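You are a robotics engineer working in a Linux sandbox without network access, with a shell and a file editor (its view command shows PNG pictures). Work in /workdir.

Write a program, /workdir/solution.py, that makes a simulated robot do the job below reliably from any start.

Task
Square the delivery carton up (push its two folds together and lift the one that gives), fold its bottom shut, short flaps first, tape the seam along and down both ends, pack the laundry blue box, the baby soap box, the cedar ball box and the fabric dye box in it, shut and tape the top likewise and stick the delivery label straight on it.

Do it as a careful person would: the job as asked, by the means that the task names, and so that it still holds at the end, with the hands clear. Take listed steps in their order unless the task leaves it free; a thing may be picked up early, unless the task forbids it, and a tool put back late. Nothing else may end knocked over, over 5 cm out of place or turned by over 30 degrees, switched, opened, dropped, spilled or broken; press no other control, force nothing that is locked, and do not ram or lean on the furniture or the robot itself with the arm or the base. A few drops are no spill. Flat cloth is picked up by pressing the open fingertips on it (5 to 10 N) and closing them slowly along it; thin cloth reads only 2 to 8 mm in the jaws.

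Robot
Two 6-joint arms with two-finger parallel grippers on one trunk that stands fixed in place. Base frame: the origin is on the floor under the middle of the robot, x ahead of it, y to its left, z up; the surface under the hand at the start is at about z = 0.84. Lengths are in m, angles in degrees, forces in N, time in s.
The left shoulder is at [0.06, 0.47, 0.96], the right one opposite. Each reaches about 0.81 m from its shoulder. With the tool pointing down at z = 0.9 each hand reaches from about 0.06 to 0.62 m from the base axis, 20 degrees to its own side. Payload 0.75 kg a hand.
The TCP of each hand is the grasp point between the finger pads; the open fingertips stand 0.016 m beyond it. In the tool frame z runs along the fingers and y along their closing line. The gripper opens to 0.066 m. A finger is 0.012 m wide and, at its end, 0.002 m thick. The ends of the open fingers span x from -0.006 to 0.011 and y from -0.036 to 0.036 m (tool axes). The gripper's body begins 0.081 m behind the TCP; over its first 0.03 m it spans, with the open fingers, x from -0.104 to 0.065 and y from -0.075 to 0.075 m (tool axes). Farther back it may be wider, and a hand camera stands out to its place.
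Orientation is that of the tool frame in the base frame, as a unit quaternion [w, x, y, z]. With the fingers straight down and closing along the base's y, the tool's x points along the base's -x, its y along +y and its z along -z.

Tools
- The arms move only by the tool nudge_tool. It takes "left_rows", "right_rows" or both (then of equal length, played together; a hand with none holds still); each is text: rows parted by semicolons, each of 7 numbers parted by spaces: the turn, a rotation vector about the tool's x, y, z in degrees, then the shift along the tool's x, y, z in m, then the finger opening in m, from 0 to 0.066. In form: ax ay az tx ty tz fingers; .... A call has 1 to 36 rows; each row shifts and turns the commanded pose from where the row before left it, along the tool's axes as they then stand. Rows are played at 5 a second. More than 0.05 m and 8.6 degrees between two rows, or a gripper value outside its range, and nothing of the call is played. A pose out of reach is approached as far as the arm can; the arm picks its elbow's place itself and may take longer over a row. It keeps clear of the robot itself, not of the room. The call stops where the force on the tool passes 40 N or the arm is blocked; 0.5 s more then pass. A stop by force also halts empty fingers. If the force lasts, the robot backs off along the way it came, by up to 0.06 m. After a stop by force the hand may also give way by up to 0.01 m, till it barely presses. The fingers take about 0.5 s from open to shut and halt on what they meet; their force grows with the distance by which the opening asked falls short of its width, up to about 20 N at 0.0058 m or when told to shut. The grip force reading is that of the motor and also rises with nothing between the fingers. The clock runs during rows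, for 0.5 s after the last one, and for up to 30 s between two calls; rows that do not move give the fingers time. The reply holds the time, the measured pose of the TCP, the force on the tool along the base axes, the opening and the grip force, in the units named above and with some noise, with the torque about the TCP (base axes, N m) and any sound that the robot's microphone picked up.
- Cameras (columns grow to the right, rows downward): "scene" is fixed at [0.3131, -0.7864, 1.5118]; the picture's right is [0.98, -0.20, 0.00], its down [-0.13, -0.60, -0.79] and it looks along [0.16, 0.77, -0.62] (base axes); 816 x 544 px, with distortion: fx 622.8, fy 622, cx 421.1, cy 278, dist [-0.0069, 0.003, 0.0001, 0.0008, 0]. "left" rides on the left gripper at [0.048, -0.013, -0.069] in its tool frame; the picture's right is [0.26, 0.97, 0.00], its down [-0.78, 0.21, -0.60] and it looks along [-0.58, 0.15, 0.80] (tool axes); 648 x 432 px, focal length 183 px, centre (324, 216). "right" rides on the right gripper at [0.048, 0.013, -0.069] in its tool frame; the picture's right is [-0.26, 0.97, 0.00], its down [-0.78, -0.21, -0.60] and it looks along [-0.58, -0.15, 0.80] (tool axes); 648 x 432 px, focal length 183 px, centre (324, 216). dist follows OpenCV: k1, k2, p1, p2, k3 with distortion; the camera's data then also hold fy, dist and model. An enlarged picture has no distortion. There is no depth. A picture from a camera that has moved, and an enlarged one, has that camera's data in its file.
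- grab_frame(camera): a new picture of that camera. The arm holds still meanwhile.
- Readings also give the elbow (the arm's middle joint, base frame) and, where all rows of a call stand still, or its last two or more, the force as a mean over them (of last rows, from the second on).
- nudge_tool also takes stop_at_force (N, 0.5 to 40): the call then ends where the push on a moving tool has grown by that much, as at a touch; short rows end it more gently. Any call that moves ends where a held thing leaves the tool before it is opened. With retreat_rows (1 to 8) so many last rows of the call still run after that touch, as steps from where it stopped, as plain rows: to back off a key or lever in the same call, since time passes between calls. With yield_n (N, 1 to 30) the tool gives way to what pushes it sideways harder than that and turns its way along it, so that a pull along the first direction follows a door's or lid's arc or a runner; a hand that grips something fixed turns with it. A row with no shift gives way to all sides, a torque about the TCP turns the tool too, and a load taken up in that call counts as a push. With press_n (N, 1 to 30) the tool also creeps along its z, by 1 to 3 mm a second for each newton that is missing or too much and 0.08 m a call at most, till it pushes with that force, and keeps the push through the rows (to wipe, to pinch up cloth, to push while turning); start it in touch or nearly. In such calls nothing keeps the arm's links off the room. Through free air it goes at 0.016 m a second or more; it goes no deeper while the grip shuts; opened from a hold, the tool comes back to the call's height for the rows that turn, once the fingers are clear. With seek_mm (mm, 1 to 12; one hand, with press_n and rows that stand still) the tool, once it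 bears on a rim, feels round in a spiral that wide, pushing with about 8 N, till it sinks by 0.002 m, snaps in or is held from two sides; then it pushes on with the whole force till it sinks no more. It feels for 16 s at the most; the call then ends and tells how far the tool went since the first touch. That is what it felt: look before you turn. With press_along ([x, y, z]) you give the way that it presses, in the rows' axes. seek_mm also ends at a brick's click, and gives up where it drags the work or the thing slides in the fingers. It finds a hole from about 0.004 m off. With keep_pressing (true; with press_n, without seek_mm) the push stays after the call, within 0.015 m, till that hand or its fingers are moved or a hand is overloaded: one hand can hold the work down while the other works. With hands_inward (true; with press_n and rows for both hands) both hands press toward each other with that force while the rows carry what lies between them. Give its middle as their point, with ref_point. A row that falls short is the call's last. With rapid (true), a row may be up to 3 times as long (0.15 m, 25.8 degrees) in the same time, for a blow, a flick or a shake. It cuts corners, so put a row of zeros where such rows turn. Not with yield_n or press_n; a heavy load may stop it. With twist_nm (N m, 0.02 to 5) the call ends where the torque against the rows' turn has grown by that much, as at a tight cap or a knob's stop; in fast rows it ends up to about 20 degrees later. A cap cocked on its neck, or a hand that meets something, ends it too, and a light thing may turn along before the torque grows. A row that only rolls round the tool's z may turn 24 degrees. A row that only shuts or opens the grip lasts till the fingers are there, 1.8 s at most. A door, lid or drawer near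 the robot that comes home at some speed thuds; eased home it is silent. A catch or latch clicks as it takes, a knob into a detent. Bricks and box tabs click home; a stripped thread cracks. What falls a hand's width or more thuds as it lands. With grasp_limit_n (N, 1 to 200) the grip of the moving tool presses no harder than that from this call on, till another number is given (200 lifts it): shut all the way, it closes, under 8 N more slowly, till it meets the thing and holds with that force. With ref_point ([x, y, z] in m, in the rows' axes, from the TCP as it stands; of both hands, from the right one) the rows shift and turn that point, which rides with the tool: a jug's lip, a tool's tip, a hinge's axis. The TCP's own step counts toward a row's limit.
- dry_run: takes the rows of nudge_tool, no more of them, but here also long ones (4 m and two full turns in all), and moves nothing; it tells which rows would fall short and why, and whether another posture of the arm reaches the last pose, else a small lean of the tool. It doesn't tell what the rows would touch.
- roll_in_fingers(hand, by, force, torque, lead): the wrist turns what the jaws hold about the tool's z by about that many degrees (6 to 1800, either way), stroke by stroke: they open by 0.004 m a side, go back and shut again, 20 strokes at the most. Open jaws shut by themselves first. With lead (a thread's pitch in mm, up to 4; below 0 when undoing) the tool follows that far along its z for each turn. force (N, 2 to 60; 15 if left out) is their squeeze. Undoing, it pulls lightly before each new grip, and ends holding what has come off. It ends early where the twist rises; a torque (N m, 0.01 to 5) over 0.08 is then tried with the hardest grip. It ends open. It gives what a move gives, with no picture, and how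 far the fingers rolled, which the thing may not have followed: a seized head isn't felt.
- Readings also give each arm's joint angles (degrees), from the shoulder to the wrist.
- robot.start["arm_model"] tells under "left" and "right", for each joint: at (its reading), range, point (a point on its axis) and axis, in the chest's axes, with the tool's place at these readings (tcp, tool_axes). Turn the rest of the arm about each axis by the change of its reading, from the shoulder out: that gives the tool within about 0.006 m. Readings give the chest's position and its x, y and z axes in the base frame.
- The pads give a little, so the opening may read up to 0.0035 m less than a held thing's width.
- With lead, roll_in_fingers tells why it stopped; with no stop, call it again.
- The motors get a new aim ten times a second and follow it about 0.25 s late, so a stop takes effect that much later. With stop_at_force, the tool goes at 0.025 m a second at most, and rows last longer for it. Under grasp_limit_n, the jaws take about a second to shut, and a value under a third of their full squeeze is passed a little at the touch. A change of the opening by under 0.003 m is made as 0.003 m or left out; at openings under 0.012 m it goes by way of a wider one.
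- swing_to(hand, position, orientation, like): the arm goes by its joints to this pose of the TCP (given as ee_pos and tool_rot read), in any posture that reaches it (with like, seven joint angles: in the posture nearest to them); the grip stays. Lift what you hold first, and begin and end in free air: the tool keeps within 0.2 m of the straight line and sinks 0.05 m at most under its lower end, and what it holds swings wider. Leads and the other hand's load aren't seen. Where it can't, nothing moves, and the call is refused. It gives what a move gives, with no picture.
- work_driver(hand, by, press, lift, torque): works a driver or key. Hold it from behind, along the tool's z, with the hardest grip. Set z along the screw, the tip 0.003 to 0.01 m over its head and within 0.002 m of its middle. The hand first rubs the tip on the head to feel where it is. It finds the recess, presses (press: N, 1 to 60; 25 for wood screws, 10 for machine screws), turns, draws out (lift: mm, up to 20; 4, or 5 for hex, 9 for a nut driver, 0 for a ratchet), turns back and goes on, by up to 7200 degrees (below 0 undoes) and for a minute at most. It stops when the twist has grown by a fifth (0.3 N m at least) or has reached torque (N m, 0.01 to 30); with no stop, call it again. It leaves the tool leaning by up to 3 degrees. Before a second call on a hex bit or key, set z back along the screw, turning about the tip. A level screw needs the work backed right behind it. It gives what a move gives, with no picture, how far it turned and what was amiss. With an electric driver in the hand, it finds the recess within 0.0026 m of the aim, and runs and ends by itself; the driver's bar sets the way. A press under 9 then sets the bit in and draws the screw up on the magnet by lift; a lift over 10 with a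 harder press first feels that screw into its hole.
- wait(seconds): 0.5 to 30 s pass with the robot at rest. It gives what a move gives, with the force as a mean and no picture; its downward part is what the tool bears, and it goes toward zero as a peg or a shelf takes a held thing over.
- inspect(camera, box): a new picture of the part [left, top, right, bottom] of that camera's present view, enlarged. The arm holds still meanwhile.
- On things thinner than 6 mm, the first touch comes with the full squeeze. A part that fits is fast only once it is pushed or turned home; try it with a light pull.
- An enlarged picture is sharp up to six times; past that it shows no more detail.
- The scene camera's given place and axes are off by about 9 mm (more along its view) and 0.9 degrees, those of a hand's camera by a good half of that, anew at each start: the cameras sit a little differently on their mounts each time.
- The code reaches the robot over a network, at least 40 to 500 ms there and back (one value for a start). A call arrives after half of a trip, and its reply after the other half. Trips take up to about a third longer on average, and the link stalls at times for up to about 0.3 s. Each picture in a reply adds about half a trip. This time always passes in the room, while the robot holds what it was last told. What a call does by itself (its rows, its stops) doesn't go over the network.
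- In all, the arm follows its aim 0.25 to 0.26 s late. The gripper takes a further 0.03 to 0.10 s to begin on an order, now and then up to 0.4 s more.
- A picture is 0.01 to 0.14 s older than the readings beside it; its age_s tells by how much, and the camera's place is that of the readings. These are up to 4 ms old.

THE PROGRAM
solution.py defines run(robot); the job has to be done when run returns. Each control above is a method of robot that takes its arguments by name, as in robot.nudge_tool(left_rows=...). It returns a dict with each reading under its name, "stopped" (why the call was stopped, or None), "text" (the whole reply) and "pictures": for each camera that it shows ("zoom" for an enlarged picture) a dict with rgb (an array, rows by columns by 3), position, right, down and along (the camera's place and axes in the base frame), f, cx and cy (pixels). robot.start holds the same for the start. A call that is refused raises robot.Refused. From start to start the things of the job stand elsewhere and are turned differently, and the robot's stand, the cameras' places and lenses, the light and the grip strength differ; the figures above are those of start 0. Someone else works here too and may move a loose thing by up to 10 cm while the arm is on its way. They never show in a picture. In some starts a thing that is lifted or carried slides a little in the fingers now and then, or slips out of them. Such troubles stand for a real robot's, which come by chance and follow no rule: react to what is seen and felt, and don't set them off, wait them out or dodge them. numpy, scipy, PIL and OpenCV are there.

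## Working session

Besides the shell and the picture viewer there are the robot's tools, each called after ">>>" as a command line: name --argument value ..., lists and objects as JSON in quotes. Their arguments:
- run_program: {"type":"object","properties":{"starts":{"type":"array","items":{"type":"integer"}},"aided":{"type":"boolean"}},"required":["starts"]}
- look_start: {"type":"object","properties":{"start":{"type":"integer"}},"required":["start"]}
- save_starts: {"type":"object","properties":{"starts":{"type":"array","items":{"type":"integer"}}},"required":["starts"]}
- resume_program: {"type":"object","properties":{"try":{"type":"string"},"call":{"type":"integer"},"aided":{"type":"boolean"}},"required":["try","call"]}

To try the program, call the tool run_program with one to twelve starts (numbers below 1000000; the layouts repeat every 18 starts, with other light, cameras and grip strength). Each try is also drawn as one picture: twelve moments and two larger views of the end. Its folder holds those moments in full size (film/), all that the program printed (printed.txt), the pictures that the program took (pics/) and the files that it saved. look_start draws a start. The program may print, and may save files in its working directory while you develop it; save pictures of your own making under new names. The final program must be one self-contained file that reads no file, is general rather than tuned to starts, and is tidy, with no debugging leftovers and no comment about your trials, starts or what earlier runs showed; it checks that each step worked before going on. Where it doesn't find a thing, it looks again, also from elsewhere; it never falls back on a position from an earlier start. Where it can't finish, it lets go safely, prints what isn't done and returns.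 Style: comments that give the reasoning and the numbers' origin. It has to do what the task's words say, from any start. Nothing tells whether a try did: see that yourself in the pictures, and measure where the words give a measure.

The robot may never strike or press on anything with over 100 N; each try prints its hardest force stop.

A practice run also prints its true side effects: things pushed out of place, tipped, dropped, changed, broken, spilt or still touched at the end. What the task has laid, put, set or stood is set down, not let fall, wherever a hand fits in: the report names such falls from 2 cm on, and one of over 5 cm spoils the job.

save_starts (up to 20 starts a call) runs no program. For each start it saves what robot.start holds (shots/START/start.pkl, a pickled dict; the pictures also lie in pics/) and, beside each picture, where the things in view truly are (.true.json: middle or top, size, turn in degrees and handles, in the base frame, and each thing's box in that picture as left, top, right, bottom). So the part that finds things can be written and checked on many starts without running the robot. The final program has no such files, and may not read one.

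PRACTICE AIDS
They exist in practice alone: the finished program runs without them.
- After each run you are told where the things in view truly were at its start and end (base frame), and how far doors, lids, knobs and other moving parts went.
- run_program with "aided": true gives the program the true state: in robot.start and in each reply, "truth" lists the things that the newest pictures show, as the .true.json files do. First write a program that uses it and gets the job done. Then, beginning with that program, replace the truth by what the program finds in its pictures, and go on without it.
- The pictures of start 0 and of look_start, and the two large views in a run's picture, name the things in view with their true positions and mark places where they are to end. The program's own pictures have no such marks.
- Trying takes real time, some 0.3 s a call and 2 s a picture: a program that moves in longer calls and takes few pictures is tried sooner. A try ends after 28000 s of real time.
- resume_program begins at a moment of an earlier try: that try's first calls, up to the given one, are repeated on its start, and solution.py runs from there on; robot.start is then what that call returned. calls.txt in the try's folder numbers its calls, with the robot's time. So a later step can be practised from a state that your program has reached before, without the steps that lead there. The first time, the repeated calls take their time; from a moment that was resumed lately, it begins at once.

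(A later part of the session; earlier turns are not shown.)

```bash
cd /workdir; wc -l src/*.py; cat src/p_pack.py
```

```text
   176 src/a_geom.py
   364 src/b_arm.py
   124 src/c_things.py
    80 src/d_ways.py
   224 src/e_see.py
    96 src/f_calibrate.py
   322 src/h_look.py
   108 src/l_square.py
   164 src/m_close.py
   368 src/n_tape.py
    93 src/o_turn.py
   311 src/p_pack.py
    78 src/q_label.py
   165 src/z_job.py
  2673 total
from o_turn import *
# ---------------------------------------------------------------- packing

SPREAD = -39  # where the long flaps rest after spreading
LEAN = 22  # the right hand holds a box leaning this far along it, so that its camera block fits in the carton
BOX_GRIP = 10  # N; both hands squeeze a box at once, and together no harder than one can
CRAMPED = 0.003  # with a smaller gap, the errors of sight and of the arm may bring the hand against a neighbour
PLAY = 0.014  # for a pinch the jaws open only this much wider than the box
FLOOR = 2 * CARD - LID


def right_grip(box):
    """The right tool in a box's axes: deep and near the middle, so that it keeps the box if that slides a little."""
    return tip(vec(0.009, 0, box.size[2] / 2 - 0.021), aim(180, 90 - LEAN))


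def pushed(box, point, shift, wall):
    """The poses of a box while a fingertip that does not slip takes a point of it along.

    It rubs at its four corners, so the farther the push misses its middle, the more it turns. Where it meets the
    wall, it swings about the fingertip."""
    poses, outline, steps = [box.pose], edge_points(box.parts, 0.008), math.ceil(norm(shift) / 0.008)
    for _ in range(steps):
        lever, at = poses[-1].R @ point, poses[-1](point)
        spin = np.degrees(np.cross(lever, shift / steps) / (lever @ lever + norm(box.size[:2] / 2) ** 2))
        swung = [poses[-1].turned(spin + more * Z, at) + shift / steps for more in sorted(range(-16, 17, 2), key=abs)]
        poses.append(next((pose for pose in swung if distances(pose(outline), wall).min() > 0), swung[0]))
    return poses


def pinches(box, place):
    """The tool's poses with its fingertips astride the top of a box, at an end or in the middle."""
    return [place * Pose(R=rot_z(flip)) * tip(vec(x, 0, box.size[2] / 2 - 0.013), rot_x(bank) @ aim(skew, dip, roll))
            for flip, x, skew, roll, dip, bank in itertools.product(
                (0, 180), (0.012 - box.size[0] / 2, 0), (0, 14, -14), (180, 0), (55, 67, 35, 80), (0, 12, -12))]


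def poke(point, toward, R):
    """The tool's pose with its shut fingers, tip or flank, against a point of a box's upper edge and 10 mm deeper."""
    fingers = finger_points(0, 5) @ R.T
    low = fingers[fingers[:, 2] < fingers[:, 2].min() + 0.01]
    return Pose(point - vec(*low[(low @ toward).argmax(), :2], low[:, 2].max()), R)


class Packing:
    def spread_long_flaps(self):
        """The hand is as wide as the carton, so both long flaps are bent outward first, at once for balance.

        A finger's edge lies across each flap's rim and presses toward the crease, so that friction holds it there."""
        carton, rig, left, right = self.carton, self.rig, self.left, self.right

        def at(arm, angle, share, dip):
            if arm is left:
                flap, R, edge = carton.flap(FAR, angle), aim(carton.seam - 207, dip), vec(0.0155, -0.035, -0.008)
            else:
                flap, R, edge = carton.flap(NEAR, angle), aim(carton.seam - 90, 58), vec(0.0155, 0, -0.008)
            pose = Pose(flap((-0.082 * arm.side, FLAP, -CARD / 2)) - R @ edge, R)
            force = flap.R @ vec(0, -np.interp(-angle, (20, 65), (5, 1)), 0.76 * crease_force(-angle))
            return arm.pressing(pose, force * share)

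        dip = next((dip for dip in range(50, 32, -3) if left.stretch(at(left, -45, 1, dip)) < REACH), 32)
        inward = {arm: carton.pose.R[:, 1] * arm.side for arm in rig.arms}
        for arm in (right, left):
            self.travel(arm, at(arm, 0, 0, dip) + 0.025 * Z + 0.004 * inward[arm], OPEN)
        self.carton_stays()
        rig.settle(*rig.arms)
        rig.move({arm: at(arm, 0, 0, dip) + 0.003 * Z for arm in rig.arms}, speed=0.04)
        rig.move({arm: [at(arm, angle, 1, dip) for angle in sweep(0, -58)] for arm in rig.arms}, speed=0.05)
        self.dwell()
        rig.move({arm: [at(arm, angle, 0, dip) + 0.004 * Z for angle in sweep(-58, -30)]
                  + [at(arm, -30, 0, dip) + 0.03 * Z] for arm in rig.arms}, speed=0.08)
        carton.flaps[TOP, [FAR, NEAR]] = SPREAD

    def is_spread(self):
        return self.carton.flaps[TOP, [FAR, NEAR]].max() < SPREAD + 11

    def neighbours(self, box):
        """What stands round a box. The label counts as thick, or it would slip between the points of the hand."""
        return np.concatenate([self.blocks(without=box), [self.label.pose(block((0, 0, 0), LABEL + 0.012 * Z))]])

    def box_grip(self, box, place):
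        """How the left hand takes the box from a place: by its rear half, with the camera block trailing.

        Returns the gap that this leaves, the box's pose with its rear toward the hand, the tool's, and the posture."""
        left, others, options = self.left, self.neighbours(box), []
        overhead = distances(np.concatenate([place(edge_points(box.parts)) + z * Z for z in (0.03, 0.05)]), others)
        for flip, dip, skew, bank in itertools.product((0, 180), (50, 45, 55), (0, 8, -8, 16, -16), (0, 8, -8)):
            frame = place * Pose(R=rot_z(flip))
            pose = tip(frame((-0.014, 0, box.size[2] / 2 - 0.021)), frame.R @ rot_x(bank) @ aim(skew, dip, 180))
            way = [pose + z * Z for z in (0.07, 0.045, 0.02, 0)]
            for course in left.courses(way)[:1]:
                gap = min(overhead.min(), *(gap_to(left, q, others, opening=OPEN) for q in course))
                options.append((1000 * min(gap, 0.01) - abs(skew) / 6 - abs(bank) / 3 - abs(dip - 50) / 6
                                - 500 * max(0, max(map(left.stretch, way)) - REACH), gap, frame, pose, course[0]))
        return max(options, key=lambda option: option[0])[1:] if options else (-1, place, None, None)

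    def nudges(self, box):
        """Small moves of a box: the hand's shift, its opening, its possible first poses, and the box's poses."""
        place, starts, wall = box.pose, pinches(box, box.pose), self.feeder.blocks()
        for far, angle in itertools.product((0.03, 0.06), range(0, 360, 45)):
            shift = place.R @ rot_z(angle) @ X * far
            yield shift, box.size[1] + PLAY, starts, [place + shift * share for share in np.linspace(0, 1, 7)]
        for side, off in itertools.product(range(0, 360, 90), (0, 0.35, -0.35, 0.7, -0.7)):
            inward, point = place.R @ rot_z(side) @ X, rot_z(side) @ vec(-1, off, 1) * box.size / 2
            ways = [aim(heading(inward) + swerve, dip, roll) for swerve, dip, roll in itertools.product(
                sorted(range(-165, 181, 15), key=abs), (50, 42, 33), (180, 0))]
            # Fingers that reach over the box hook its edge, if they go down behind it steeply enough.
            starts = [poke(place(point) - 0.006 * inward, inward, R) for R in ways if R[:, 2] @ (inward - 0.9 * Z) > 0]
            for far in (0.025, 0.05, 0.08, 0.11, 0.14):
                yield (far + 0.008) * inward, 0.0, starts, pushed(box, point * (1, 1, 0), far * inward, wall)

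    def roomiest(self, starts, shift, opening, others):
        """Of some first poses for a nudge, the one that leaves room enough, or most: that gap, itself, its posture."""
        left, best = self.left, (-1, None, None)
        for pose in starts:
            way = [pose.ahead(-0.03), pose.ahead(-0.03) + shift, *(pose + shift * share / 3 for share in range(4))]
            for course in left.courses(way)[:1] if max(map(left.stretch, way)) < REACH else ():
                if all(gap_to(left, q, others, opening=opening) > best[0] for q in course[::-1]):
                    best = min(gap_to(left, q, others, opening=opening) for q in course), pose, course[0]
            if best[0] > CRAMPED:
                break
        return best

    def best_nudge(self, box):
        """The nudge that frees a hemmed-in box; else one after which it can be pinched; else the farthest out."""
        others, outline, options = self.neighbours(box), edge_points(box.parts, 0.01), []
        outline = outline[outline[:, 2] > 0]

        def overhang(place):
            return sum(point[0] < self.table_edge + 0.02 or self.support(point) != self.support(box.pose.p)
                       for point in place(box.parts[0] * 0.4))

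        for shift, opening, starts, places in self.nudges(box):
            gaps = [distances(place(outline), others).min() for place in places]
            if min(gaps) < min(gaps[0], 0) or overhang(places[-1]) > overhang(box.pose):
                continue
            gap, pose, like = self.roomiest(starts, shift, opening, others)
            if gap > 0:
                room, place, *_ = self.box_grip(box, places[-1])
                if room > CRAMPED:
                    merit = min(room, 0.008) - 0.02 * norm(shift) + 0.002 * bool(opening)
                else:
                    pinch = self.roomiest(pinches(box, place), 0 * X, box.size[1] + PLAY, others)[0]
                    out = distances(place([(-box.size[0] / 2, 0, 0.03)]), others).min()
                    merit = out / 10 - (0.01 if pinch > CRAMPED else 1)
                options.append((merit + 5 * min(gap, CRAMPED), shift, opening, pose, like, places[-1]))
        return max(options, key=lambda option: option[0])[1:] if options else None

    def nudge_box(self, box, shift, opening, pose, like, place):
        rig, left = self.rig, self.left
        self.travel(left, pose.ahead(-0.03), opening, like)
        rig.move({left: pose.ahead(-0.018)}, speed=0.06)
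        rig.settle(left)
        rig.move({left: pose}, speed=0.04)
        if opening:
            rig.move({left: 0.0}, hold=5, grasp_limit_n=BOX_GRIP)
        rig.move({left: [pose + shift, opening, pose.ahead(-0.03) + shift]}, speed=0.04)
        box.pose = place

    def pick_box(self, box):
        """A box that someone has moved may stand too near its neighbours for the grip; it is first slid clear."""
        rig, left = self.rig, self.left
        for tries_left in range(6)[::-1]:
            gap, box.pose, pose, like = self.box_grip(box, box.pose)
            nudge = gap < CRAMPED and tries_left > 1 and self.best_nudge(box)
            if nudge:
                self.nudge_box(box, *nudge)
            elif gap < -0.003:
                raise Trouble(f'the hand does not fit round the {box.name}')
            elif self.reach_for_box(box, pose, like):
                self.grip_box(left, box)
                return rig.move({left: left.goal + 0.07 * Z}, speed=0.08)
            self.find_box(box)
        raise Trouble(f'the {box.name} does not stay where it was seen')

    def reach_for_box(self, box, pose, like):
        """Bring the open jaws round a box. Tells whether it was still there, as seen twice on the way down."""
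        rig, left, grip = self.rig, self.left, box.pose.inv() * pose
        self.travel(left, pose + 0.07 * Z, OPEN, like)
        if not self.stays(box, left):
            return False
        pose = box.pose * grip
        rig.move({left: pose + 0.03 * Z}, speed=0.1)
        rig.settle(left)
        there = self.stays(box, left, 0.006)
        rig.move({left: pose + 0.07 * Z * (not there)}, speed=0.05)
        return there

    def grip_box(self, arm, box):
        self.rig.move({arm: 0.0}, hold=5, grasp_limit_n=BOX_GRIP)
        if abs(arm.opening - box.size[1]) > 0.008:
            self.rig.move({arm: OPEN})
            raise Trouble(f'the {box.name} is not between the jaws')
        if box.holder:
            self.let_go(box)
        self.carry(arm, box, 0.06)

    def find_box(self, box):
        """Look for a box that has been moved, or has fallen and may have rolled onto another side."""
        views, near = [], box.pose.p
        for swerve in (0, 35, -35):
            views = views[-1:] + [self.watch(self.left, vec(*near[:2], TABLE), 0.3, swerve, 60)]
            views.insert(0, self.shot('scene'))
            near = spot(views, box.colours, box.pose.p[:2] - 0.2, box.pose.p[:2] + 0.2, TABLE + 0.03, 0.04)
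            tries = [Thing(box.name, box.colours, size) for size in (box.size, box.size[[0, 2, 1]])]
            before, box.pose = box.pose, None
            scores = [self.search(it, views, Pose(vec(*near[:2], self.support(near) + it.size[2] / 2)), 0.024,
                                  range(0, 180, 15)) for it in tries]
            box.pose = before
            if max(scores):
                vars(box).update(vars(tries[int(scores[1] > scores[0] + 0.05)]))
                return
        raise Trouble(f'the {box.name} was not found')

    def handing_place(self, box):
        """Where both hands reach the box: as near the open carton's middle as can be, in case it falls."""
        carton, blocks = self.carton, self.blocks()

        def reaches(arm, way):
            return max(map(arm.stretch, way)) < REACH and any(gap_to(arm, course[0], blocks) > 0.025
                                                              for course in arm.courses(way))

        for along, across, pitch, toward in itertools.product(
                np.arange(0.03, 0.2, 0.015), (0.015, 0.04), (-10, 0, 12, 25, 40), (-85, -78, -95, -65)):
            height = HINGE[1] + FLAP + 0.05 + box.size[0] / 2 * sind(abs(pitch))
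            place = Pose(carton.pose((along, across, height)), rot_z(toward) @ rot_y(pitch))
            take = place * right_grip(box)
            if reaches(self.left, [place * box.in_hand.inv()]) and reaches(self.right, [take, take.ahead(-0.06)]):
                return place
        self.put_box_back(box)

    def put_box_back(self, box):
        self.set_down(box, box.pose, OPEN)
        raise Trouble(f'the {box.name} did not sit well in the left hand')

    def hand_over(self, box):
        """Only the right arm reaches down into the carton, so it takes the box from the left hand."""
        rig, left, right = self.rig, self.left, self.right
        for _ in range(3):
            place, before = self.handing_place(box), box.in_hand
            self.travel(left, place * before.inv())
            rig.settle(left)
            self.travel(right, (place * right_grip(box)).ahead(-0.06), OPEN, like=vec(60, 0, 90, 0, 90, 10))
            if self.see_held(box, self.shots('left', 'right')) and norm(turn_of(before.R.T @ box.in_hand.R)) < 12:
                break
            self.see_held(box, [self.watch(right, place.p, 0.25, 20, 20), *self.shots('left', 'scene')])
        else:
            self.put_box_back(box)
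        take = left.pose * box.in_hand * right_grip(box)
        rig.move({right: take.ahead(-0.035)}, speed=0.06)
        rig.settle(right)
        rig.move({right: take}, speed=0.04)
        self.grip_box(right, box)
        rig.move({left: [OPEN, left.goal - box.pose.R[:, 0] * 0.05, left.goal - box.pose.R[:, 0] * 0.13 + 0.03 * Z]})

    def stow(self, box, end, side):
        """Set the box down in a quarter of the carton. The hand leans toward the middle both ways."""
        carton, rig, right = self.carton, self.rig, self.right

        def at(x, y, height):
            """However the box has swung in the jaws, the hand keeps its lean; the lowest corner is at that height."""
            R = rot_x(18 * side) @ rot_z(90 + 90 * end) @ right_grip(box).R
            corners = box.in_hand(box.parts[0]) @ R.T
            foot = vec(*corners.mean(0)[:2], corners[:, 2].min())
            return carton.pose * Pose(vec(x * end, y * side, FLOOR + height) - foot, R)

        self.travel(right, at(0.04, 0.02, 0.1), like=vec(40, 0, 90, 0, 90, -13 + 90 * end))
        self.carton_stays()
        self.see_held(box, self.shots('right', 'left'))
        way = [at(0.04, 0.02, 0.1), at(0.046, 0.027, 0.05)]
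        rig.move({right: way[1]}, speed=0.08)
        rig.settle(right)
        # If the arm is held back, the box stands on one that has fallen in; there is room for that under the lid.
        for y, height in ((0.031, 0.025), (0.034, 0.006)):
            rig.move({right: at(0.046, y, height)}, speed=0.04)
            if right.pose.p[2] > right.goal.p[2] + 0.007:
                rig.move({right: right.pose - 0.002 * Z}, speed=0.04)
                break
        self.let_go(box)
        rig.move({right: float(box.size[1] + 0.008)}, hold=2)
        rig.move({right: way[::-1]}, speed=0.08)

    def pack(self, box, end, side):
        if not box.holder:
            self.pick_box(box)
        if box.holder is self.left:
            self.hand_over(box)
        self.stow(box, end, side)
        self.account_for(box)

    def account_for(self, box):
        """After a box has left the hands: it is in the carton, and needs no place any more, or else on the table."""
        for arm in self.rig.arms:
            self.rig.move({arm: OPEN}, grasp_limit_n=200)
        if self.is_packed(box):
            box.pose = None
        else:
            self.find_box(box)

    def is_packed(self, box):
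        """Whether a fifth of a box's top, by its colour, shows within the carton from above."""
        carton = self.carton
        points = carton.pose([(x, y, FLOOR + 0.03) for x in np.arange(-0.1, 0.101, 0.005)
                              for y in np.arange(-0.065, 0.066, 0.005)])
        for swerve in (None, 0, 40):
            view = self.shot('right') if swerve is None else self.watch(self.right, carton.pose.p, 0.26, swerve, 78)
            shown = view.shows(points, box.colours, carton.blocks())
            print('packed', box.name, (shown > 0.5).sum() * 0.005 ** 2 / (box.size[0] * box.size[1]))
            if (shown > 0.5).sum() * 0.005 ** 2 > box.size[0] * box.size[1] / 5:
                return True
        return False
```

```bash
cd /workdir; cat runs/145_start3004/solution.py | head -80; ls runs/145_start3004/looks | head -100
```

```text
import sys; sys.path.insert(0,'/workdir/dev')
from job import *
def run(robot):
    j=graft(robot,'134_start3004','pack2'); j.verbose=True; j.troubles=0; j.patience=1
    j.feeder.pose=j.label.pose*Pose((.026,0,-FEEDER[2]/2))
    j.see_carton()
    try:
      j.achieve(*j.steps()[STEPS.index('pack2')-1])
      for k,t in ((2,(-.002,0.01)),(3,(-.0,-.05))):
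        cramp(j,j.boxes[k],vec(*t),6)
        j.achieve(*j.steps()[STEPS.index('pack%d'%(k+1))-1])
    except SystemError: pass
    print('done',robot._n)
009_carton.pkl
012_baby_soap_box.pkl
015_baby_soap_box.pkl
029_baby_soap_box.pkl
047_carton.pkl
062_baby_soap_box.pkl
077_baby_soap_box.pkl
079_baby_soap_box.pkl
081_baby_soap_box.pkl
092_baby_soap_box_held.pkl
096_baby_soap_box_held.pkl
101_baby_soap_box_held.pkl
109_carton.pkl
111_baby_soap_box_held.pkl
124_carton.pkl
136_cedar_ball_box.pkl
146_cedar_ball_box.pkl
158_cedar_ball_box.pkl
160_cedar_ball_box.pkl
162_cedar_ball_box.pkl
170_cedar_ball_box_held.pkl
178_carton.pkl
180_cedar_ball_box_held.pkl
193_carton.pkl
206_fabric_dye_box.pkl
220_fabric_dye_box.pkl
222_fabric_dye_box.pkl
225_fabric_dye_box.pkl
233_fabric_dye_box_held.pkl
241_carton.pkl
243_fabric_dye_box_held.pkl
259_carton.pkl
```

```bash
cd /workdir; cat src/h_look.py src/e_see.py
```

```text
from f_calibrate import *
# ---------------------------------------------------------------- looking

PLATFORM = span((-0.3, 0.2), (-0.7, 0.7), (0.7, 0.833))  # what the arms stand on
WORK_AREA = vec(0.47, -0.1, TABLE)  # the middle of what both hands reach; the search for the carton starts here
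CAMERA = vec(0.048, 0, -0.069)  # where a hand's camera rides, but for 13 mm to the side
IN_JAWS = vec(8, 1.5, 8, 1.5, 8, 1.5)  # how a held thing may sit off, in tool axes: the jaws fix it along their line
HELD_DOWN = vec(8, 8, 3, 2, 2, 2)  # how the carton may slide and tip under the hands
LYING_STILL = vec(15, 15, 0.5, 0.1, 0.1, 8)  # how far a thing on the table may be from its guess: mm and degrees


class Looking:
    def blocks(self, without=None):
        """Everything that stands in the room, as far as it is known."""
        return np.concatenate([self.room, self.things(without)])

    def things(self, without=None, carried=False):
        known = [thing for thing in (self.carton, self.gun, self.label, self.feeder, *self.boards, *self.boxes)
                 if thing and thing.pose and thing is not without and (carried or not thing.holder)]
        return np.concatenate([np.zeros((0, 8, 3))] + [thing.blocks() for thing in known])

    def travel(self, arm, pose, grip=None, like=None):
        if grip is not None and grip != arm.grip:
            self.rig.move({arm: float(grip)})
        for tries_left in (2, 1, 0):
            try:
                return travel(self.rig, arm, pose, self.blocks(), like, self.held[arm.name])
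            except Stopped:
                if not tries_left:
                    raise

    def rest(self, arm):
        """Fold the arm up at its own side, out of the other one's way and of the scene camera's view."""
        q = vec(15 * arm.side, -25, 110, 0, 70, 0)
        self.travel(arm, arm.forward(q), None if arm.load else OPEN, q)

    def shot(self, camera):
        return View(self.rig.take(self.robot.grab_frame(camera=camera))['pictures'][camera], self.rig, camera)

    def watch(self, arm, point, distance, swerve=0, dip=45):
        """Take a picture of a point from about that far, from the arm's own side or `swerve` degrees round."""
        other = self.rig.arms[arm is self.left]
        blocks = np.concatenate([self.blocks(), other.solid(other.q)])
        toward = heading(point - arm.shoulder) + swerve
        for more, steeper, round_ in itertools.product((0, 0.05, 0.1, 0.18), (0, -12, 12, -24), (0, -20, 20)):
            # The free part of the picture is centred 14 degrees off the fingers' direction.
            eye = Pose(point, aim(toward + round_, dip + steeper)).ahead(-distance - more)
            pose = eye * Pose(R=rot_y(14)) * Pose(-CAMERA)
            q = arm.posture(pose, vec(0, 0, 90, 0, 0, 0))
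            if (q is not None and arm.stretch(pose) < REACH and abs(q[4]) > 10
                    and gap_to(arm, q, blocks, self.held[arm.name]) > 0.035):
                if norm(pose.p - arm.pose.p) > 0.015 or np.abs(q - arm.q).max() > 6 or arm.grip < OPEN:
                    self.travel(arm, pose, None if arm.load else OPEN, q)
                break
        return self.shot(arm.name)

    def find_flat_carton(self):
        """Find the flat carton, and calibrate the arms and the cameras on it."""
        rig = self.rig
        for swerve in (0, 25, -25):
            views = [self.watch(arm, WORK_AREA, 0.42, swerve * arm.side, 50) for arm in rig.arms] + [self.shot('scene')]
            start = vec(WORK_AREA[0], WORK_AREA[1] + WIDE / 2, 0)
            motion = sweep_for(views, flat_blocks(start), ['tan'], 0.24, range(-24, 25, 8), step=0.012)[0]
            found = motion * on_table(start)
            place = vec(*found.p[:2], heading(found.R[:, 0]))
            self.carton = lying(found, 2)
            views = []
            for arm, other in (rig.arms, rig.arms[::-1]):
                self.rest(other)
                if arm is self.left:
                    self.rest(arm)
                    views.append(self.shot('scene'))
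                for q in calibration_postures(arm, self.carton.pose.p, self.blocks()):
                    self.travel(arm, arm.forward(q), like=q)
                    views.append(self.shot(arm.name))
            place, agreement = calibrate(rig, views, place)
            rig.take({})
            for arm in rig.arms:
                arm.q_goal, arm.goal = arm.q, arm.pose
            self.carton = lying(on_table(place), 2)
            print('calibrated', place, np.round(agreement, 2))
            if min(np.sort(agreement[1:10])[2], np.sort(agreement[10:])[2]) > 0.75:
                return views
        raise Trouble('the flat carton was not found')

    def fit_thing(self, thing, views, guess, spread=LYING_STILL, frame=Pose()):
        """The pose near a guess, both in the axes of `frame`, that agrees best with the views, and how well it does."""
        def pose(values):
            return nudged(values, guess.p) * guess

        values, agreement = fit(views, lambda values: (frame * pose(values))(thing.shape), np.zeros(6), spread,
                                thing.colours, self.things(thing, True), step=min(0.008, thing.size[1] / 10))
        return pose(values), agreement

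    def support(self, point):
        """The height of the table, or of the board, under a point."""
        over = [board for board in self.boards if board.pose
                and (np.abs(board.pose.inv()(point)[:2]) < board.size[:2] / 2).all()]
        return TABLE + BOARD * bool(over)

    def search(self, thing, views, guess, reach, turns, enough=0.6):
        """Look for a thing up to `reach` from a guess on the table, and note its pose. Returns its agreement, or 0."""
        pose, agreement = self.fit_thing(thing, views, guess)
        if agreement < enough + 0.2:
            for motion in sweep_for(views, guess(thing.shape), thing.colours, reach, turns, self.things(thing, True),
                                    min(0.008, thing.size[1] / 8))[:5]:
                pose, agreement = max((pose, agreement), self.fit_thing(thing, views, motion * guess),
                                      key=lambda pair: pair[1])
                if agreement > enough + 0.25:
                    break
        self.seen(thing, views, pose, agreement)
        if agreement > enough:
            thing.pose = pose
        return agreement * (agreement > enough)

    def survey(self):
        """Find everything on the table."""
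        views = self.find_flat_carton()
        flat = self.carton.blocks()
        (near, right, _), (far, left, _) = flat.min((0, 1)), flat.max((0, 1))
        top = span((0, 1), (-1.5, 1.5), (-0.001, 0))[None]
        (self.table_edge, self.table_slant), _ = fit(
            [view for view in views if view.pose.p[0] > near], lambda values: on_table((values[0], 0, values[1]))(top),
            vec(near - 0.04, 0), vec(0.05, 1), ['white'], flat, (70, 25, 8, 4), step=0.02)
        corners = (self.table_edge, right - 0.35), (far + 0.1, left + 0.35)
        if not any(self.find_things(views, corners, swerve) for swerve in (0, 30, -30)):
            raise Trouble('not all the things of the job were found')
        table = on_table((self.table_edge, 0, self.table_slant))(span((0, 0.8), (-0.9, 0.9), (-0.14, 0)))
        # The instruction sheet leans away behind the carton; the hands keep out of that wedge.
        sheet = Pose((far + 0.09, (left + right) / 2, TABLE), rot_y(30))(span((0, 0.2), (-0.25, 0.2), (0, 0.35)))
        self.room = np.array([PLATFORM, table, sheet])

    def find_things(self, views, corners, swerve):
        """Look closely where the views show the gun's and the goods' colours. Tells whether all things are found."""
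        def find(thing, pictures, guess, reach, turns, enough=0.6):
            return thing.pose or self.search(thing, pictures, guess, reach, turns, enough)

        roll = spot(views, ['tape'], *corners, TABLE + 0.05, 0.1)
        goods = np.mean([spot(views, box.colours, *corners, TABLE + 0.035, 0.04) for box in self.boxes], 0)
        of_gun = [self.watch(self.right, roll - 0.07 * X, 0.3, swerve + more, dip) for more, dip in ((0, 75), (45, 60))]
        self.rest(self.right)
        of_goods = [self.watch(self.left, goods + 0.02 * X, 0.3, swerve + more, dip)
                    for more, dip in ((30, 55), (-15, 70))]
        views += of_gun + of_goods
        scene, level = views[:1], TABLE + BOARD
        gun = Pose(vec(*(roll - ROLL)[:2], level + self.gun.size[2] / 2))
        found = [find(self.gun, of_gun, gun, 0.04, range(-40, 41, 10))]
        for box in self.boxes:
            guess = Pose(spot(of_goods, box.colours, *corners, level + box.size[2] / 2, 0.04))
            found.append(find(box, of_goods + scene, guess, 0.02, range(0, 180, 15)))
        # The label feeder stands behind the goods, and the label lies on it, 26 mm nearer than its middle.
        guess = Pose(spot(views, ['dark'], goods[:2] - (0, 0.15), goods[:2] + (0.3, 0.15), level + FEEDER[2] / 2, 0.1))
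        found.append(find(self.feeder, of_goods + scene, guess, 0.05, range(-20, 21, 10), 0.35))
        guess = (self.feeder.pose or guess) * Pose((-0.026, 0, FEEDER[2] / 2))
        found.append(find(self.label, of_goods + scene, guess, 0.04, range(-10, 11, 5), 0.5))
        if self.label.pose:  # its outline is much clearer than the feeder's
            self.feeder.pose = self.label.pose * Pose((0.026, 0, -FEEDER[2] / 2))
        for board, middle, pair in zip(self.boards, (gun.p, goods + 0.09 * X), (of_gun, of_goods)):
            found.append(find(board, pair + scene, Pose(vec(*middle[:2], level)), 0.06, range(-20, 21, 5), 0.4))
        return all(found)

    def see(self, thing, arm, distance=0.24, dip=65):
        """Find a thing that lies on the table anew; someone may have moved it by 0.1 m. Looks from three sides."""
        views, middle = [], thing.pose(thing.shape).mean((0, 1))
        for swerve, reach, enough in ((0, 0.02, 0.6), (35, 0.12, 0.6), (-35, 0.12, 0.45)):
            views.append(self.watch(arm, middle, distance + abs(swerve) / 400, swerve, dip))
            if self.search(thing, views[-2:], thing.pose, reach, range(-45, 46, 15), enough):
                return
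        raise Trouble(f'the {thing.name} was not found')

    def stays(self, thing, arm, within=0.004, enough=0.62):
        """From where the hand is now, just before it takes a thing: is that still where it was seen?"""
        before = thing.pose
        return self.search(thing, [self.shot(arm.name)], before, 0.01, (0,), enough) and np.abs(
            thing.pose(thing.shape) - before(thing.shape)).max() < within

    def shots(self, *cameras):
        return [self.shot(camera) for camera in cameras]

    def see_held(self, thing, views):
        """Measure how a thing sits in the jaws. It may have slid down between them, or swung about their line."""
        hand = thing.holder.pose
        spread = IN_JAWS * (1 if thing is self.gun else vec(1, 1, 1, 3, 1, 3))  # a box is held at the fingertips only
        down = unit((hand.R.T @ -Z) * (1, 0, 1))
        pose, agreement = thing.in_hand, 0
        for slide, swing in itertools.product((0, 0.015, 0.03), (0, 18, -18, 36, -36, 54, -54)):
            guess = (thing.in_hand + down * slide).turned(swing * Y, thing.pinch)
            found, score = self.fit_thing(thing, views, guess, spread, hand)
            if score > agreement + 0.08:
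                pose, agreement = found, score
            if agreement > 0.65:
                break
        self.seen(thing, views, hand * pose, agreement)
        if agreement > 0.5:
            thing.in_hand = pose
            self.held[thing.holder.name] = pose(edge_points(thing.parts, 0.03))
        return agreement > 0.5

    def fit_carton(self, views, guess, spread=LYING_STILL):
        taped = guess.flaps[BOTTOM].max() > 45
        place = place_of(guess) if guess.lies else guess.pose

        def model(values):
            pose = nudged(values[:6], place.p) * place
            return lying(pose, values[6]) if guess.lies else Carton(pose, values[6], [guess.flaps[BOTTOM], values[7:]])

        prior = np.r_[np.zeros(6), guess.shear, guess.flaps[TOP]]
        spread = np.r_[spread, 0.3 if taped or guess.shear < 5 else 8, [10] * 4]
        values, agreement = fit(views, lambda values: model(values).blocks(), prior, spread, guess.colours,
                                self.things(self.carton, True), (20, 10, 5, 3))
        return model(values), agreement

    def find_carton(self, views, guesses, enough):
        """The carton that agrees best with the views, from guesses of which the likeliest comes first.

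        If none agrees well enough where it is guessed, each is also tried up to 0.12 m and 30 degrees from there."""
        carton, agreement = guesses[0], 0
        for moved in (False, True):
            for guess in guesses if agreement < enough else ():
                motions = (sweep_for(views, guess.blocks(), guess.colours, 0.12, range(-30, 31, 10))[:2] if moved
                           else [Pose()])
                for motion in motions:
                    found, score = self.fit_carton(views, Carton(motion * guess.pose, guess.shear, guess.flaps))
                    if score > agreement + 0.04:
                        carton, agreement = found, score
        carton, agreement = self.fit_carton(views, carton)
        # Of two flaps that were pushed together, one may have stayed behind.
        differ = np.abs(guesses[-1].flaps - carton.flaps) > 20
        for wall in np.flatnonzero(differ[TOP] & ~differ[BOTTOM].any()):
            mixed = carton.copy()
            mixed.flaps[TOP, wall] = guesses[-1].flaps[TOP, wall]
            found, score = self.fit_carton(views, mixed)
            if score > agreement and self.evidence(views, found) > self.evidence(views, carton) + 20:
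                carton, agreement = found, score
        self.seen_carton(views, carton, agreement)
        return carton, agreement

    def evidence(self, views, carton):
        """How many more points of the outline lie on an edge than not. Unlike in their share, hiding earns nothing."""
        others = self.things(self.carton, True)
        outlines = [Outline(view, carton.blocks(), others).match(carton.colours, 3) for view in views]
        return sum(2 * (np.abs(outline.misses(outline.points)) < 1.5).sum() - len(outline.at) for outline in outlines)

    def short_flap_angle(self, views, wall):
        """A folded short flap is not on the carton's outline, but its edge shows bright against the dark inside."""
        carton, angles = self.carton, np.arange(56, 112)
        edge = [[(x, FLAP + beyond, 0) for x in np.linspace(-0.06, 0.06, 13)] for beyond in (-0.003, 0.003)]
        points = np.array([carton.flap(wall, angle)(edge) for angle in angles])
        contrast, in_the_way = 0, np.delete(carton.blocks(), (3 * RIGHT + 2, 3 * LEFT + 2), 0)
        for view in views:
            seen = view.sees(points.reshape(-1, 3), in_the_way).reshape(points.shape[:-1]).all(1)
< truncated lines 252-284 >
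...f.carton, HELD_DOWN)
        self.seen_carton(views, carton, agreement)
        if agreement < 0.4:
            raise Trouble('the carton is no longer under the left hand')
        if agreement > 0.6:
            self.carton.pose = carton.pose
        self.steer = np.zeros(3)  # what the roller has been steered by so far is now in the carton's pose
        return views

    def carry(self, arm, thing, mass, pinch=TIP):
        """Note that the hand now holds the thing, at that z of the tool. The jaws have squared and centred it."""
        seat = arm.pose.inv() * thing.pose
        seat = seat.turned(np.degrees(np.cross(seat.R[:, 1], Y)) * np.sign(seat.R[1, 1]), pinch * Z)
        thing.holder, thing.in_hand, thing.pinch = arm, seat - Y * seat(thing.handle)[1], pinch * Z
        arm.load = (mass, thing.in_hand.p, arm.opening)
        self.held[arm.name] = thing.in_hand(edge_points(thing.parts, 0.03))

    def let_go(self, thing):
        arm = thing.holder
        thing.pose, thing.holder = arm.pose * thing.in_hand, None
        arm.load, self.held[arm.name] = None, ()

    def set_down(self, thing, place, opening, like=None):
        """Lay a held thing on the table, as it has been seen to sit in the jaws."""
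        rig, arm = self.rig, thing.holder
        low = place * thing.in_hand.inv()
        self.travel(arm, low + 0.09 * Z, like=like)
        rig.move({arm: low + 0.025 * Z}, speed=0.08)
        rig.settle(arm)
        rig.move({arm: low}, speed=0.03)
        self.let_go(thing)
        thing.pose = place
        rig.move({arm: [opening, low + 0.11 * Z]}, speed=0.08)

    def seen_carton(self, views, carton, agreement):
        pass

    def seen(self, thing, views, pose, agreement):
        pass
from d_ways import *
# ---------------------------------------------------------------- pictures

# Colours as log(red/green) and log(blue/green), measured in pictures: the ends of the stretch that each takes up from
# light to shade, and how far it scatters. Then its least and most brightness; the table's white reads 180 to 255.
COLOURS = {
    'card': ((0.11, -0.22), (0.2, -0.33), 0.085, 22, 240),
    'tan': ((0.12, -0.25), (0.12, -0.25), 0.14, 60, 270),  # card, before a camera's cast and exposure are known
    'tape': ((0.29, -0.47), (0.43, -0.95), 0.12, 20, 240),
    'red': ((0.55, 0.02), (1.25, -0.12), 0.17, 20, 240),
    'blue': ((-0.33, 0.45), (-0.9, 0.85), 0.17, 20, 240),
    'pink': ((0.22, 0.16), (0.7, 0.42), 0.1, 30, 255),
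    'green': ((-0.3, -0.25), (-0.8, -0.8), 0.15, 20, 240),
    'purple': ((0.17, 0.38), (0.45, 0.85), 0.12, 20, 255),
    'grey': ((-0.1, 0.09), (-0.12, 0.13), 0.075, 40, 150),
    'white': ((-0.02, 0.01), (-0.02, 0.02), 0.09, 140, 300),
    'dark': ((0, 0), (0, 0), 1.0, 1, 70),
    'glare': ((0, 0), (0, 0), 1.0, 145, 400),
}
GLOSSY = {colour for _, colour, _ in GOODS}
CARD_TINT = vec(0.125, 0, -0.24)  # how card reads in a camera without a cast
CARD_BLUE = 90, 130  # its blue in a camera that is well exposed: the one colour of it that never saturates


def nudged(change, about):
    """The small motion given as a shift in mm and a turn in degrees about a point."""
    return Pose(change[:3] / 1000).turned(change[3:], about + change[:3] / 1000) if change.any() else Pose()


class View:
    """A picture, where its camera truly was, and what of the robot stood in its way."""

    def __init__(self, picture, rig, camera):
        self.camera, self.arm = camera, {arm.name: arm for arm in rig.arms}.get(camera)
        self.rig, self.states = rig, {arm: (arm.read, arm.opening) for arm in rig.arms}
        self.told = Pose(picture['position'], np.column_stack([picture[key] for key in ('right', 'down', 'along')]))
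        if self.arm:
            self.told = self.arm.forward(self.arm.read, self.arm.drawn).inv() * self.told
        self.focal = vec(picture['f'], picture.get('fy', picture['f']))
        self.centre, self.lens = vec(picture['cx'], picture['cy']) - 0.5, picture.get('dist')
        self.raw = cv2.GaussianBlur(picture['rgb'].astype(np.float32), (0, 0), 0.7)
        self.size = vec(*self.raw.shape[1::-1])
        self.update()

    def placed(self, mount, error=None, base=None):
        """The camera's pose, if it sits off by `mount`, and its arm stands at `base` and reads short by `error`."""
        pose = nudged(mount, self.told.p) * self.told
        return self.arm.forward(self.states[self.arm][0] + error, base) * pose if self.arm else pose

    def update(self):
        """Work out colours, pose and hidden parts from the calibration as it now stands."""
        gains = np.float32(self.rig.tints[self.camera])
        self.ceiling = 255 * gains.min()
        self.rgb = np.minimum(self.raw * gains, self.ceiling)  # what is overexposed stays white
        self.pose = self.placed(self.arm.mount, self.arm.error) if self.arm else self.placed(self.rig.mount)
        self.hidden = np.concatenate([arm.solid(read + arm.error, opening)[-6 if arm is self.arm else 0:]
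                                      for arm, (read, opening) in self.states.items()])

    def pixels(self, points, pose=None):
        pose = pose or self.pose
        seen = (points - pose.p) @ pose.R
        flat = seen[..., :2] / np.maximum(seen[..., 2:], 1e-3)
        if self.lens is not None:
            (k1, k2, p1, p2, k3), r = self.lens, np.minimum((flat * flat).sum(-1, keepdims=True), 2)
            flat = flat * (1 + r * (k1 + r * (k2 + r * k3)) + 2 * (flat @ vec(p2, p1))[..., None]) + r * vec(p2, p1)
        return self.centre + self.focal * flat

    def inside(self, pixels):
        return ((pixels > 3) & (pixels < self.size - 4)).all(-1)

    def sees(self, points, blocks=()):
        hidden = np.concatenate([self.hidden, blocks]) if len(blocks) else self.hidden
        return self.inside(self.pixels(points)) & ~ray_hits(self.pose.p, points, hidden, 0.99)

    def sample(self, pixels, image=None):
        flat = pixels.reshape(-1, pixels.shape[-2], 2).astype(np.float32)
        image = self.rgb if image is None else image
        values = cv2.remap(image, flat, None, cv2.INTER_LINEAR, borderMode=cv2.BORDER_REPLICATE)
        return values.reshape(pixels.shape[:-1] + values.shape[2:])

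    def likeness(self, rgb, names):
        """From 0 to 1: how much colours of this picture look like one of those named."""
        log = np.log(rgb + 4)
        chroma, bright = log[..., ::2] - log[..., 1:2], rgb.mean(-1)
        # Red or blue that is overexposed is truly stronger than it reads; the less so, the whiter the colour is.
        leeway = (rgb[..., ::2] > 0.96 * self.ceiling) * 0.6 * np.ptp(log, axis=-1, keepdims=True)
        best = 0
        for name in names:
            start, end, scatter, darkest, brightest = COLOURS[name]
            way = vec(*end) - start
            off = chroma - start
            off = off - np.clip(off @ way / (way @ way + 1e-9), 0, 1)[..., None] * way
            off = off + np.clip(-off, 0, leeway)
            lit = np.clip((bright / darkest - 0.8) / 0.3, 0, 1) * np.clip((1.1 - bright / brightest) / 0.2, 0, 1)
            best = np.maximum(best, lit / (1 + ((off * off).sum(-1) / scatter ** 2) ** 2))
        return best

    def shows(self, points, names, blocks=()):
        """The likeness at some points in the room; 0 where they are hidden."""
        return self.likeness(self.sample(self.pixels(points)), names) * self.sees(points, blocks)


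class Outline:
    """Points along the outline of some blocks as a camera sees it, each with the way out of it in the picture."""

    def __init__(self, view, blocks, others=(), step=0.008):
        ends = np.array([(8 * i + a, 8 * i + b) for i in range(len(blocks)) for a, b in EDGES])
        corners = blocks.reshape(-1, 3)
        counts = (np.linalg.norm(corners[ends[:, 0]] - corners[ends[:, 1]], axis=1) / step + 0.3).astype(int)
        self.ends = np.repeat(ends, counts, 0)
        self.share = np.concatenate([(np.arange(n) + 0.5) / n for n in counts if n])[:, None]
        points, along = self.on(blocks), corners[self.ends[:, 1]] - corners[self.ends[:, 0]]
        eye = view.pose.p
        out = np.cross(along, points - eye)
        out /= np.linalg.norm(out, axis=1, keepdims=True) + 1e-12
        inward = ray_hits(eye, points + out * 0.0003, blocks)
        keep = inward != ray_hits(eye, points - out * 0.0003, blocks)
        out[inward] *= -1
        keep[keep] = ~ray_hits(eye, (points + out * 0.006)[keep], blocks)
        # Edges that are seen end on, or one behind the other, must not count many times over.
        first = np.unique(view.pixels(points[keep]) // 2.5, axis=0, return_index=True)[1]
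        keep[keep] = np.isin(np.arange(keep.sum()), first)
        self.whole = keep.sum()
        for margin in (-0.003, 0.003):
            keep[keep] = view.sees((points + out * margin)[keep], others)
        self.view, self.points, self.out = view, points[keep], out[keep]
        self.ends, self.share = self.ends[keep], self.share[keep]
        at = view.pixels(self.points)
        normal = (view.pixels(self.points + along[keep] * 0.001) - at)[:, ::-1] * (1, -1)
        normal /= np.linalg.norm(normal, axis=1, keepdims=True) + 1e-12
        across = ((view.pixels(self.points + self.out * 0.001) - at) * normal).sum(1)
        self.at, self.normal, self.scale = at, normal * np.sign(across)[:, None], np.abs(across) + 1e-3  # px a mm

    def on(self, blocks):
        corners = blocks.reshape(-1, 3)
        return corners[self.ends[:, 0]] * (1 - self.share) + corners[self.ends[:, 1]] * self.share

    def match(self, colours, reach):
        """Look up to `reach` mm across the outline for where the colour ends. Sets `edge` and `found`."""
        if not len(self.at):
            self.edge, self.found = self.at, np.zeros(0, bool)
            return self
        limit = np.clip(reach * self.scale, 2, 40)[:, None]
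        steps = np.arange(-math.ceil(limit.max()) - 4, math.ceil(limit.max()) + 4.1, 0.5)
        line = self.at[:, None] + self.normal[:, None] * steps[:, None]
        rgb = sum(self.view.sample(line + (self.normal[:, ::-1] * (k, -k))[:, None]) for k in (-1.5, 0, 1.5)) / 3
        # Where glare has bleached a glossy thing, its edge still shows against what is darker.
        choices = [colours, colours + ['glare']] if colours[0] in GLOSSY else [colours]
        like = gaussian_filter1d([self.view.likeness(rgb, names) for names in choices], 1.5)
        drop = (like[..., 4:-12] - like[..., 12:-4]).max(0)
        best = (drop * (1 - 0.3 * np.abs(steps[8:-8]) / limit) * (np.abs(steps[8:-8]) <= limit)).argmax(1)
        rows = np.arange(len(best))
        # The edge itself is where the colour is halfway between those on either side.
        near = rgb[rows[:, None], best[:, None] + np.arange(3, 14)]
        near = near - near[:, -2:].mean(1, keepdims=True)
        change = near[:, :2].mean(1, keepdims=True)
        share = (near * change).sum(2) / ((change ** 2).sum(2) + 1e-9)
        offset = steps[best + 8] - 2.75 + 0.5 * np.clip(share, 0, 1).sum(1)
        self.edge, self.found = self.at + self.normal * offset[:, None], drop[rows, best] > 0.4
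        return self

    def misses(self, points, pose=None):
        """How many pixels the found edges lie outside these points."""
        return ((self.edge - self.view.pixels(points, pose)) * self.normal).sum(1)[self.found]


def solve(misses, values, spread, prior, tolerance):
    """Least squares that outliers pull little at. `misses` gives pixels; `spread` is how sure the prior is."""
    for _ in range(3):
        now = misses(values)
        slopes = np.array([(misses(values + step) - now) * 100 for step in np.diag(spread / 100)]).T
        # Neighbouring points of an outline err alike, so each counts as if it were good to 1.5 px only.
        weight = 1 / (1 + (now / tolerance) ** 2) / max(1.5, tolerance) ** 2
        firmness = slopes.T * weight @ slopes + np.eye(len(values))
        values = values - spread * np.linalg.solve(firmness, slopes.T @ (weight * now) + (values - prior) / spread)
    return values


def fit(views, shape, prior, spread, colours, others=(), reaches=(14, 8, 4, 3), step=0.008):
    """Find the values for which the blocks `shape(values)` have the outline that the views show.

    Returns them, and the share of the visible outline that lies on an edge of the right colour."""
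    count = len(prior)
    # Each camera may still be a little off: by 1 mm on a hand, and by 2.5 mm over the scene.
    spread = np.r_[spread, np.repeat([0.001 if view.arm else 0.0025 for view in views], 3)]
    prior = values = np.r_[prior, np.zeros(3 * len(views))]
    for reach in reaches:
        blocks = shape(values[:count])
        outlines = [Outline(view, blocks, others, step).match(colours, reach) for view in views]

        def misses(values):
            blocks = shape(values[:count])
            return np.concatenate([outline.misses(outline.on(blocks) + shift)
                                   for outline, shift in zip(outlines, values[count:].reshape(-1, 3))])

        values = solve(misses, values, spread, prior, max(0.6, reach / 6))
    return values[:count], (np.abs(misses(values)) < 1.3).sum() / max(sum(len(o.at) for o in outlines), 25)


def sweep_for(views, blocks, colours, reach, turns, others=(), step=0.008):
    """For each turn, the motion on the table that brings the blocks' outline best onto their colour; best first."""
    middle = blocks.mean((0, 1))
    line = np.arange(-round(reach / step), round(reach / step) + 1) * step
    shifts = np.array([(x, y, 0) for x in line for y in line])
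    maps = [cv2.GaussianBlur(view.likeness(view.rgb, colours).astype(np.float32), (0, 0), 1.5) for view in views]
    found = []
    for angle in turns:
        motion, score = Pose().turned(angle * Z, middle), -0.1 * np.linalg.norm(shifts, axis=1)
        for view, image in zip(views, maps):
            outline = Outline(view, motion(blocks), others, step * 2)
            for side in (-1, 1) if len(outline.at) > 3 else ():
                at = view.pixels(outline.points + side * outline.out * step * 0.8 + shifts[:, None])
                score = score - side * (view.sample(at, image) * view.inside(at)).sum(1) / outline.whole
        found.append((score.max(), motion + shifts[score.argmax()]))
    return [motion for _, motion in sorted(found, key=lambda pair: -pair[0])]


def spot(views, colours, corner, far_corner, height, size):
    """Where, at that height between two corners, a patch of about that size has most of the colours."""
    xs, ys = (np.arange(a, b, 0.008) for a, b in zip(corner, far_corner))
    points = np.array([(x, y, height) for x in xs for y in ys])
    total, count = sum(view.shows(points, colours) for view in views), 1.0 + sum(view.sees(points) for view in views)
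    score = cv2.blur((total / count).reshape(len(xs), len(ys)), (round(size / 0.008),) * 2)
    return points[score.argmax()]
```

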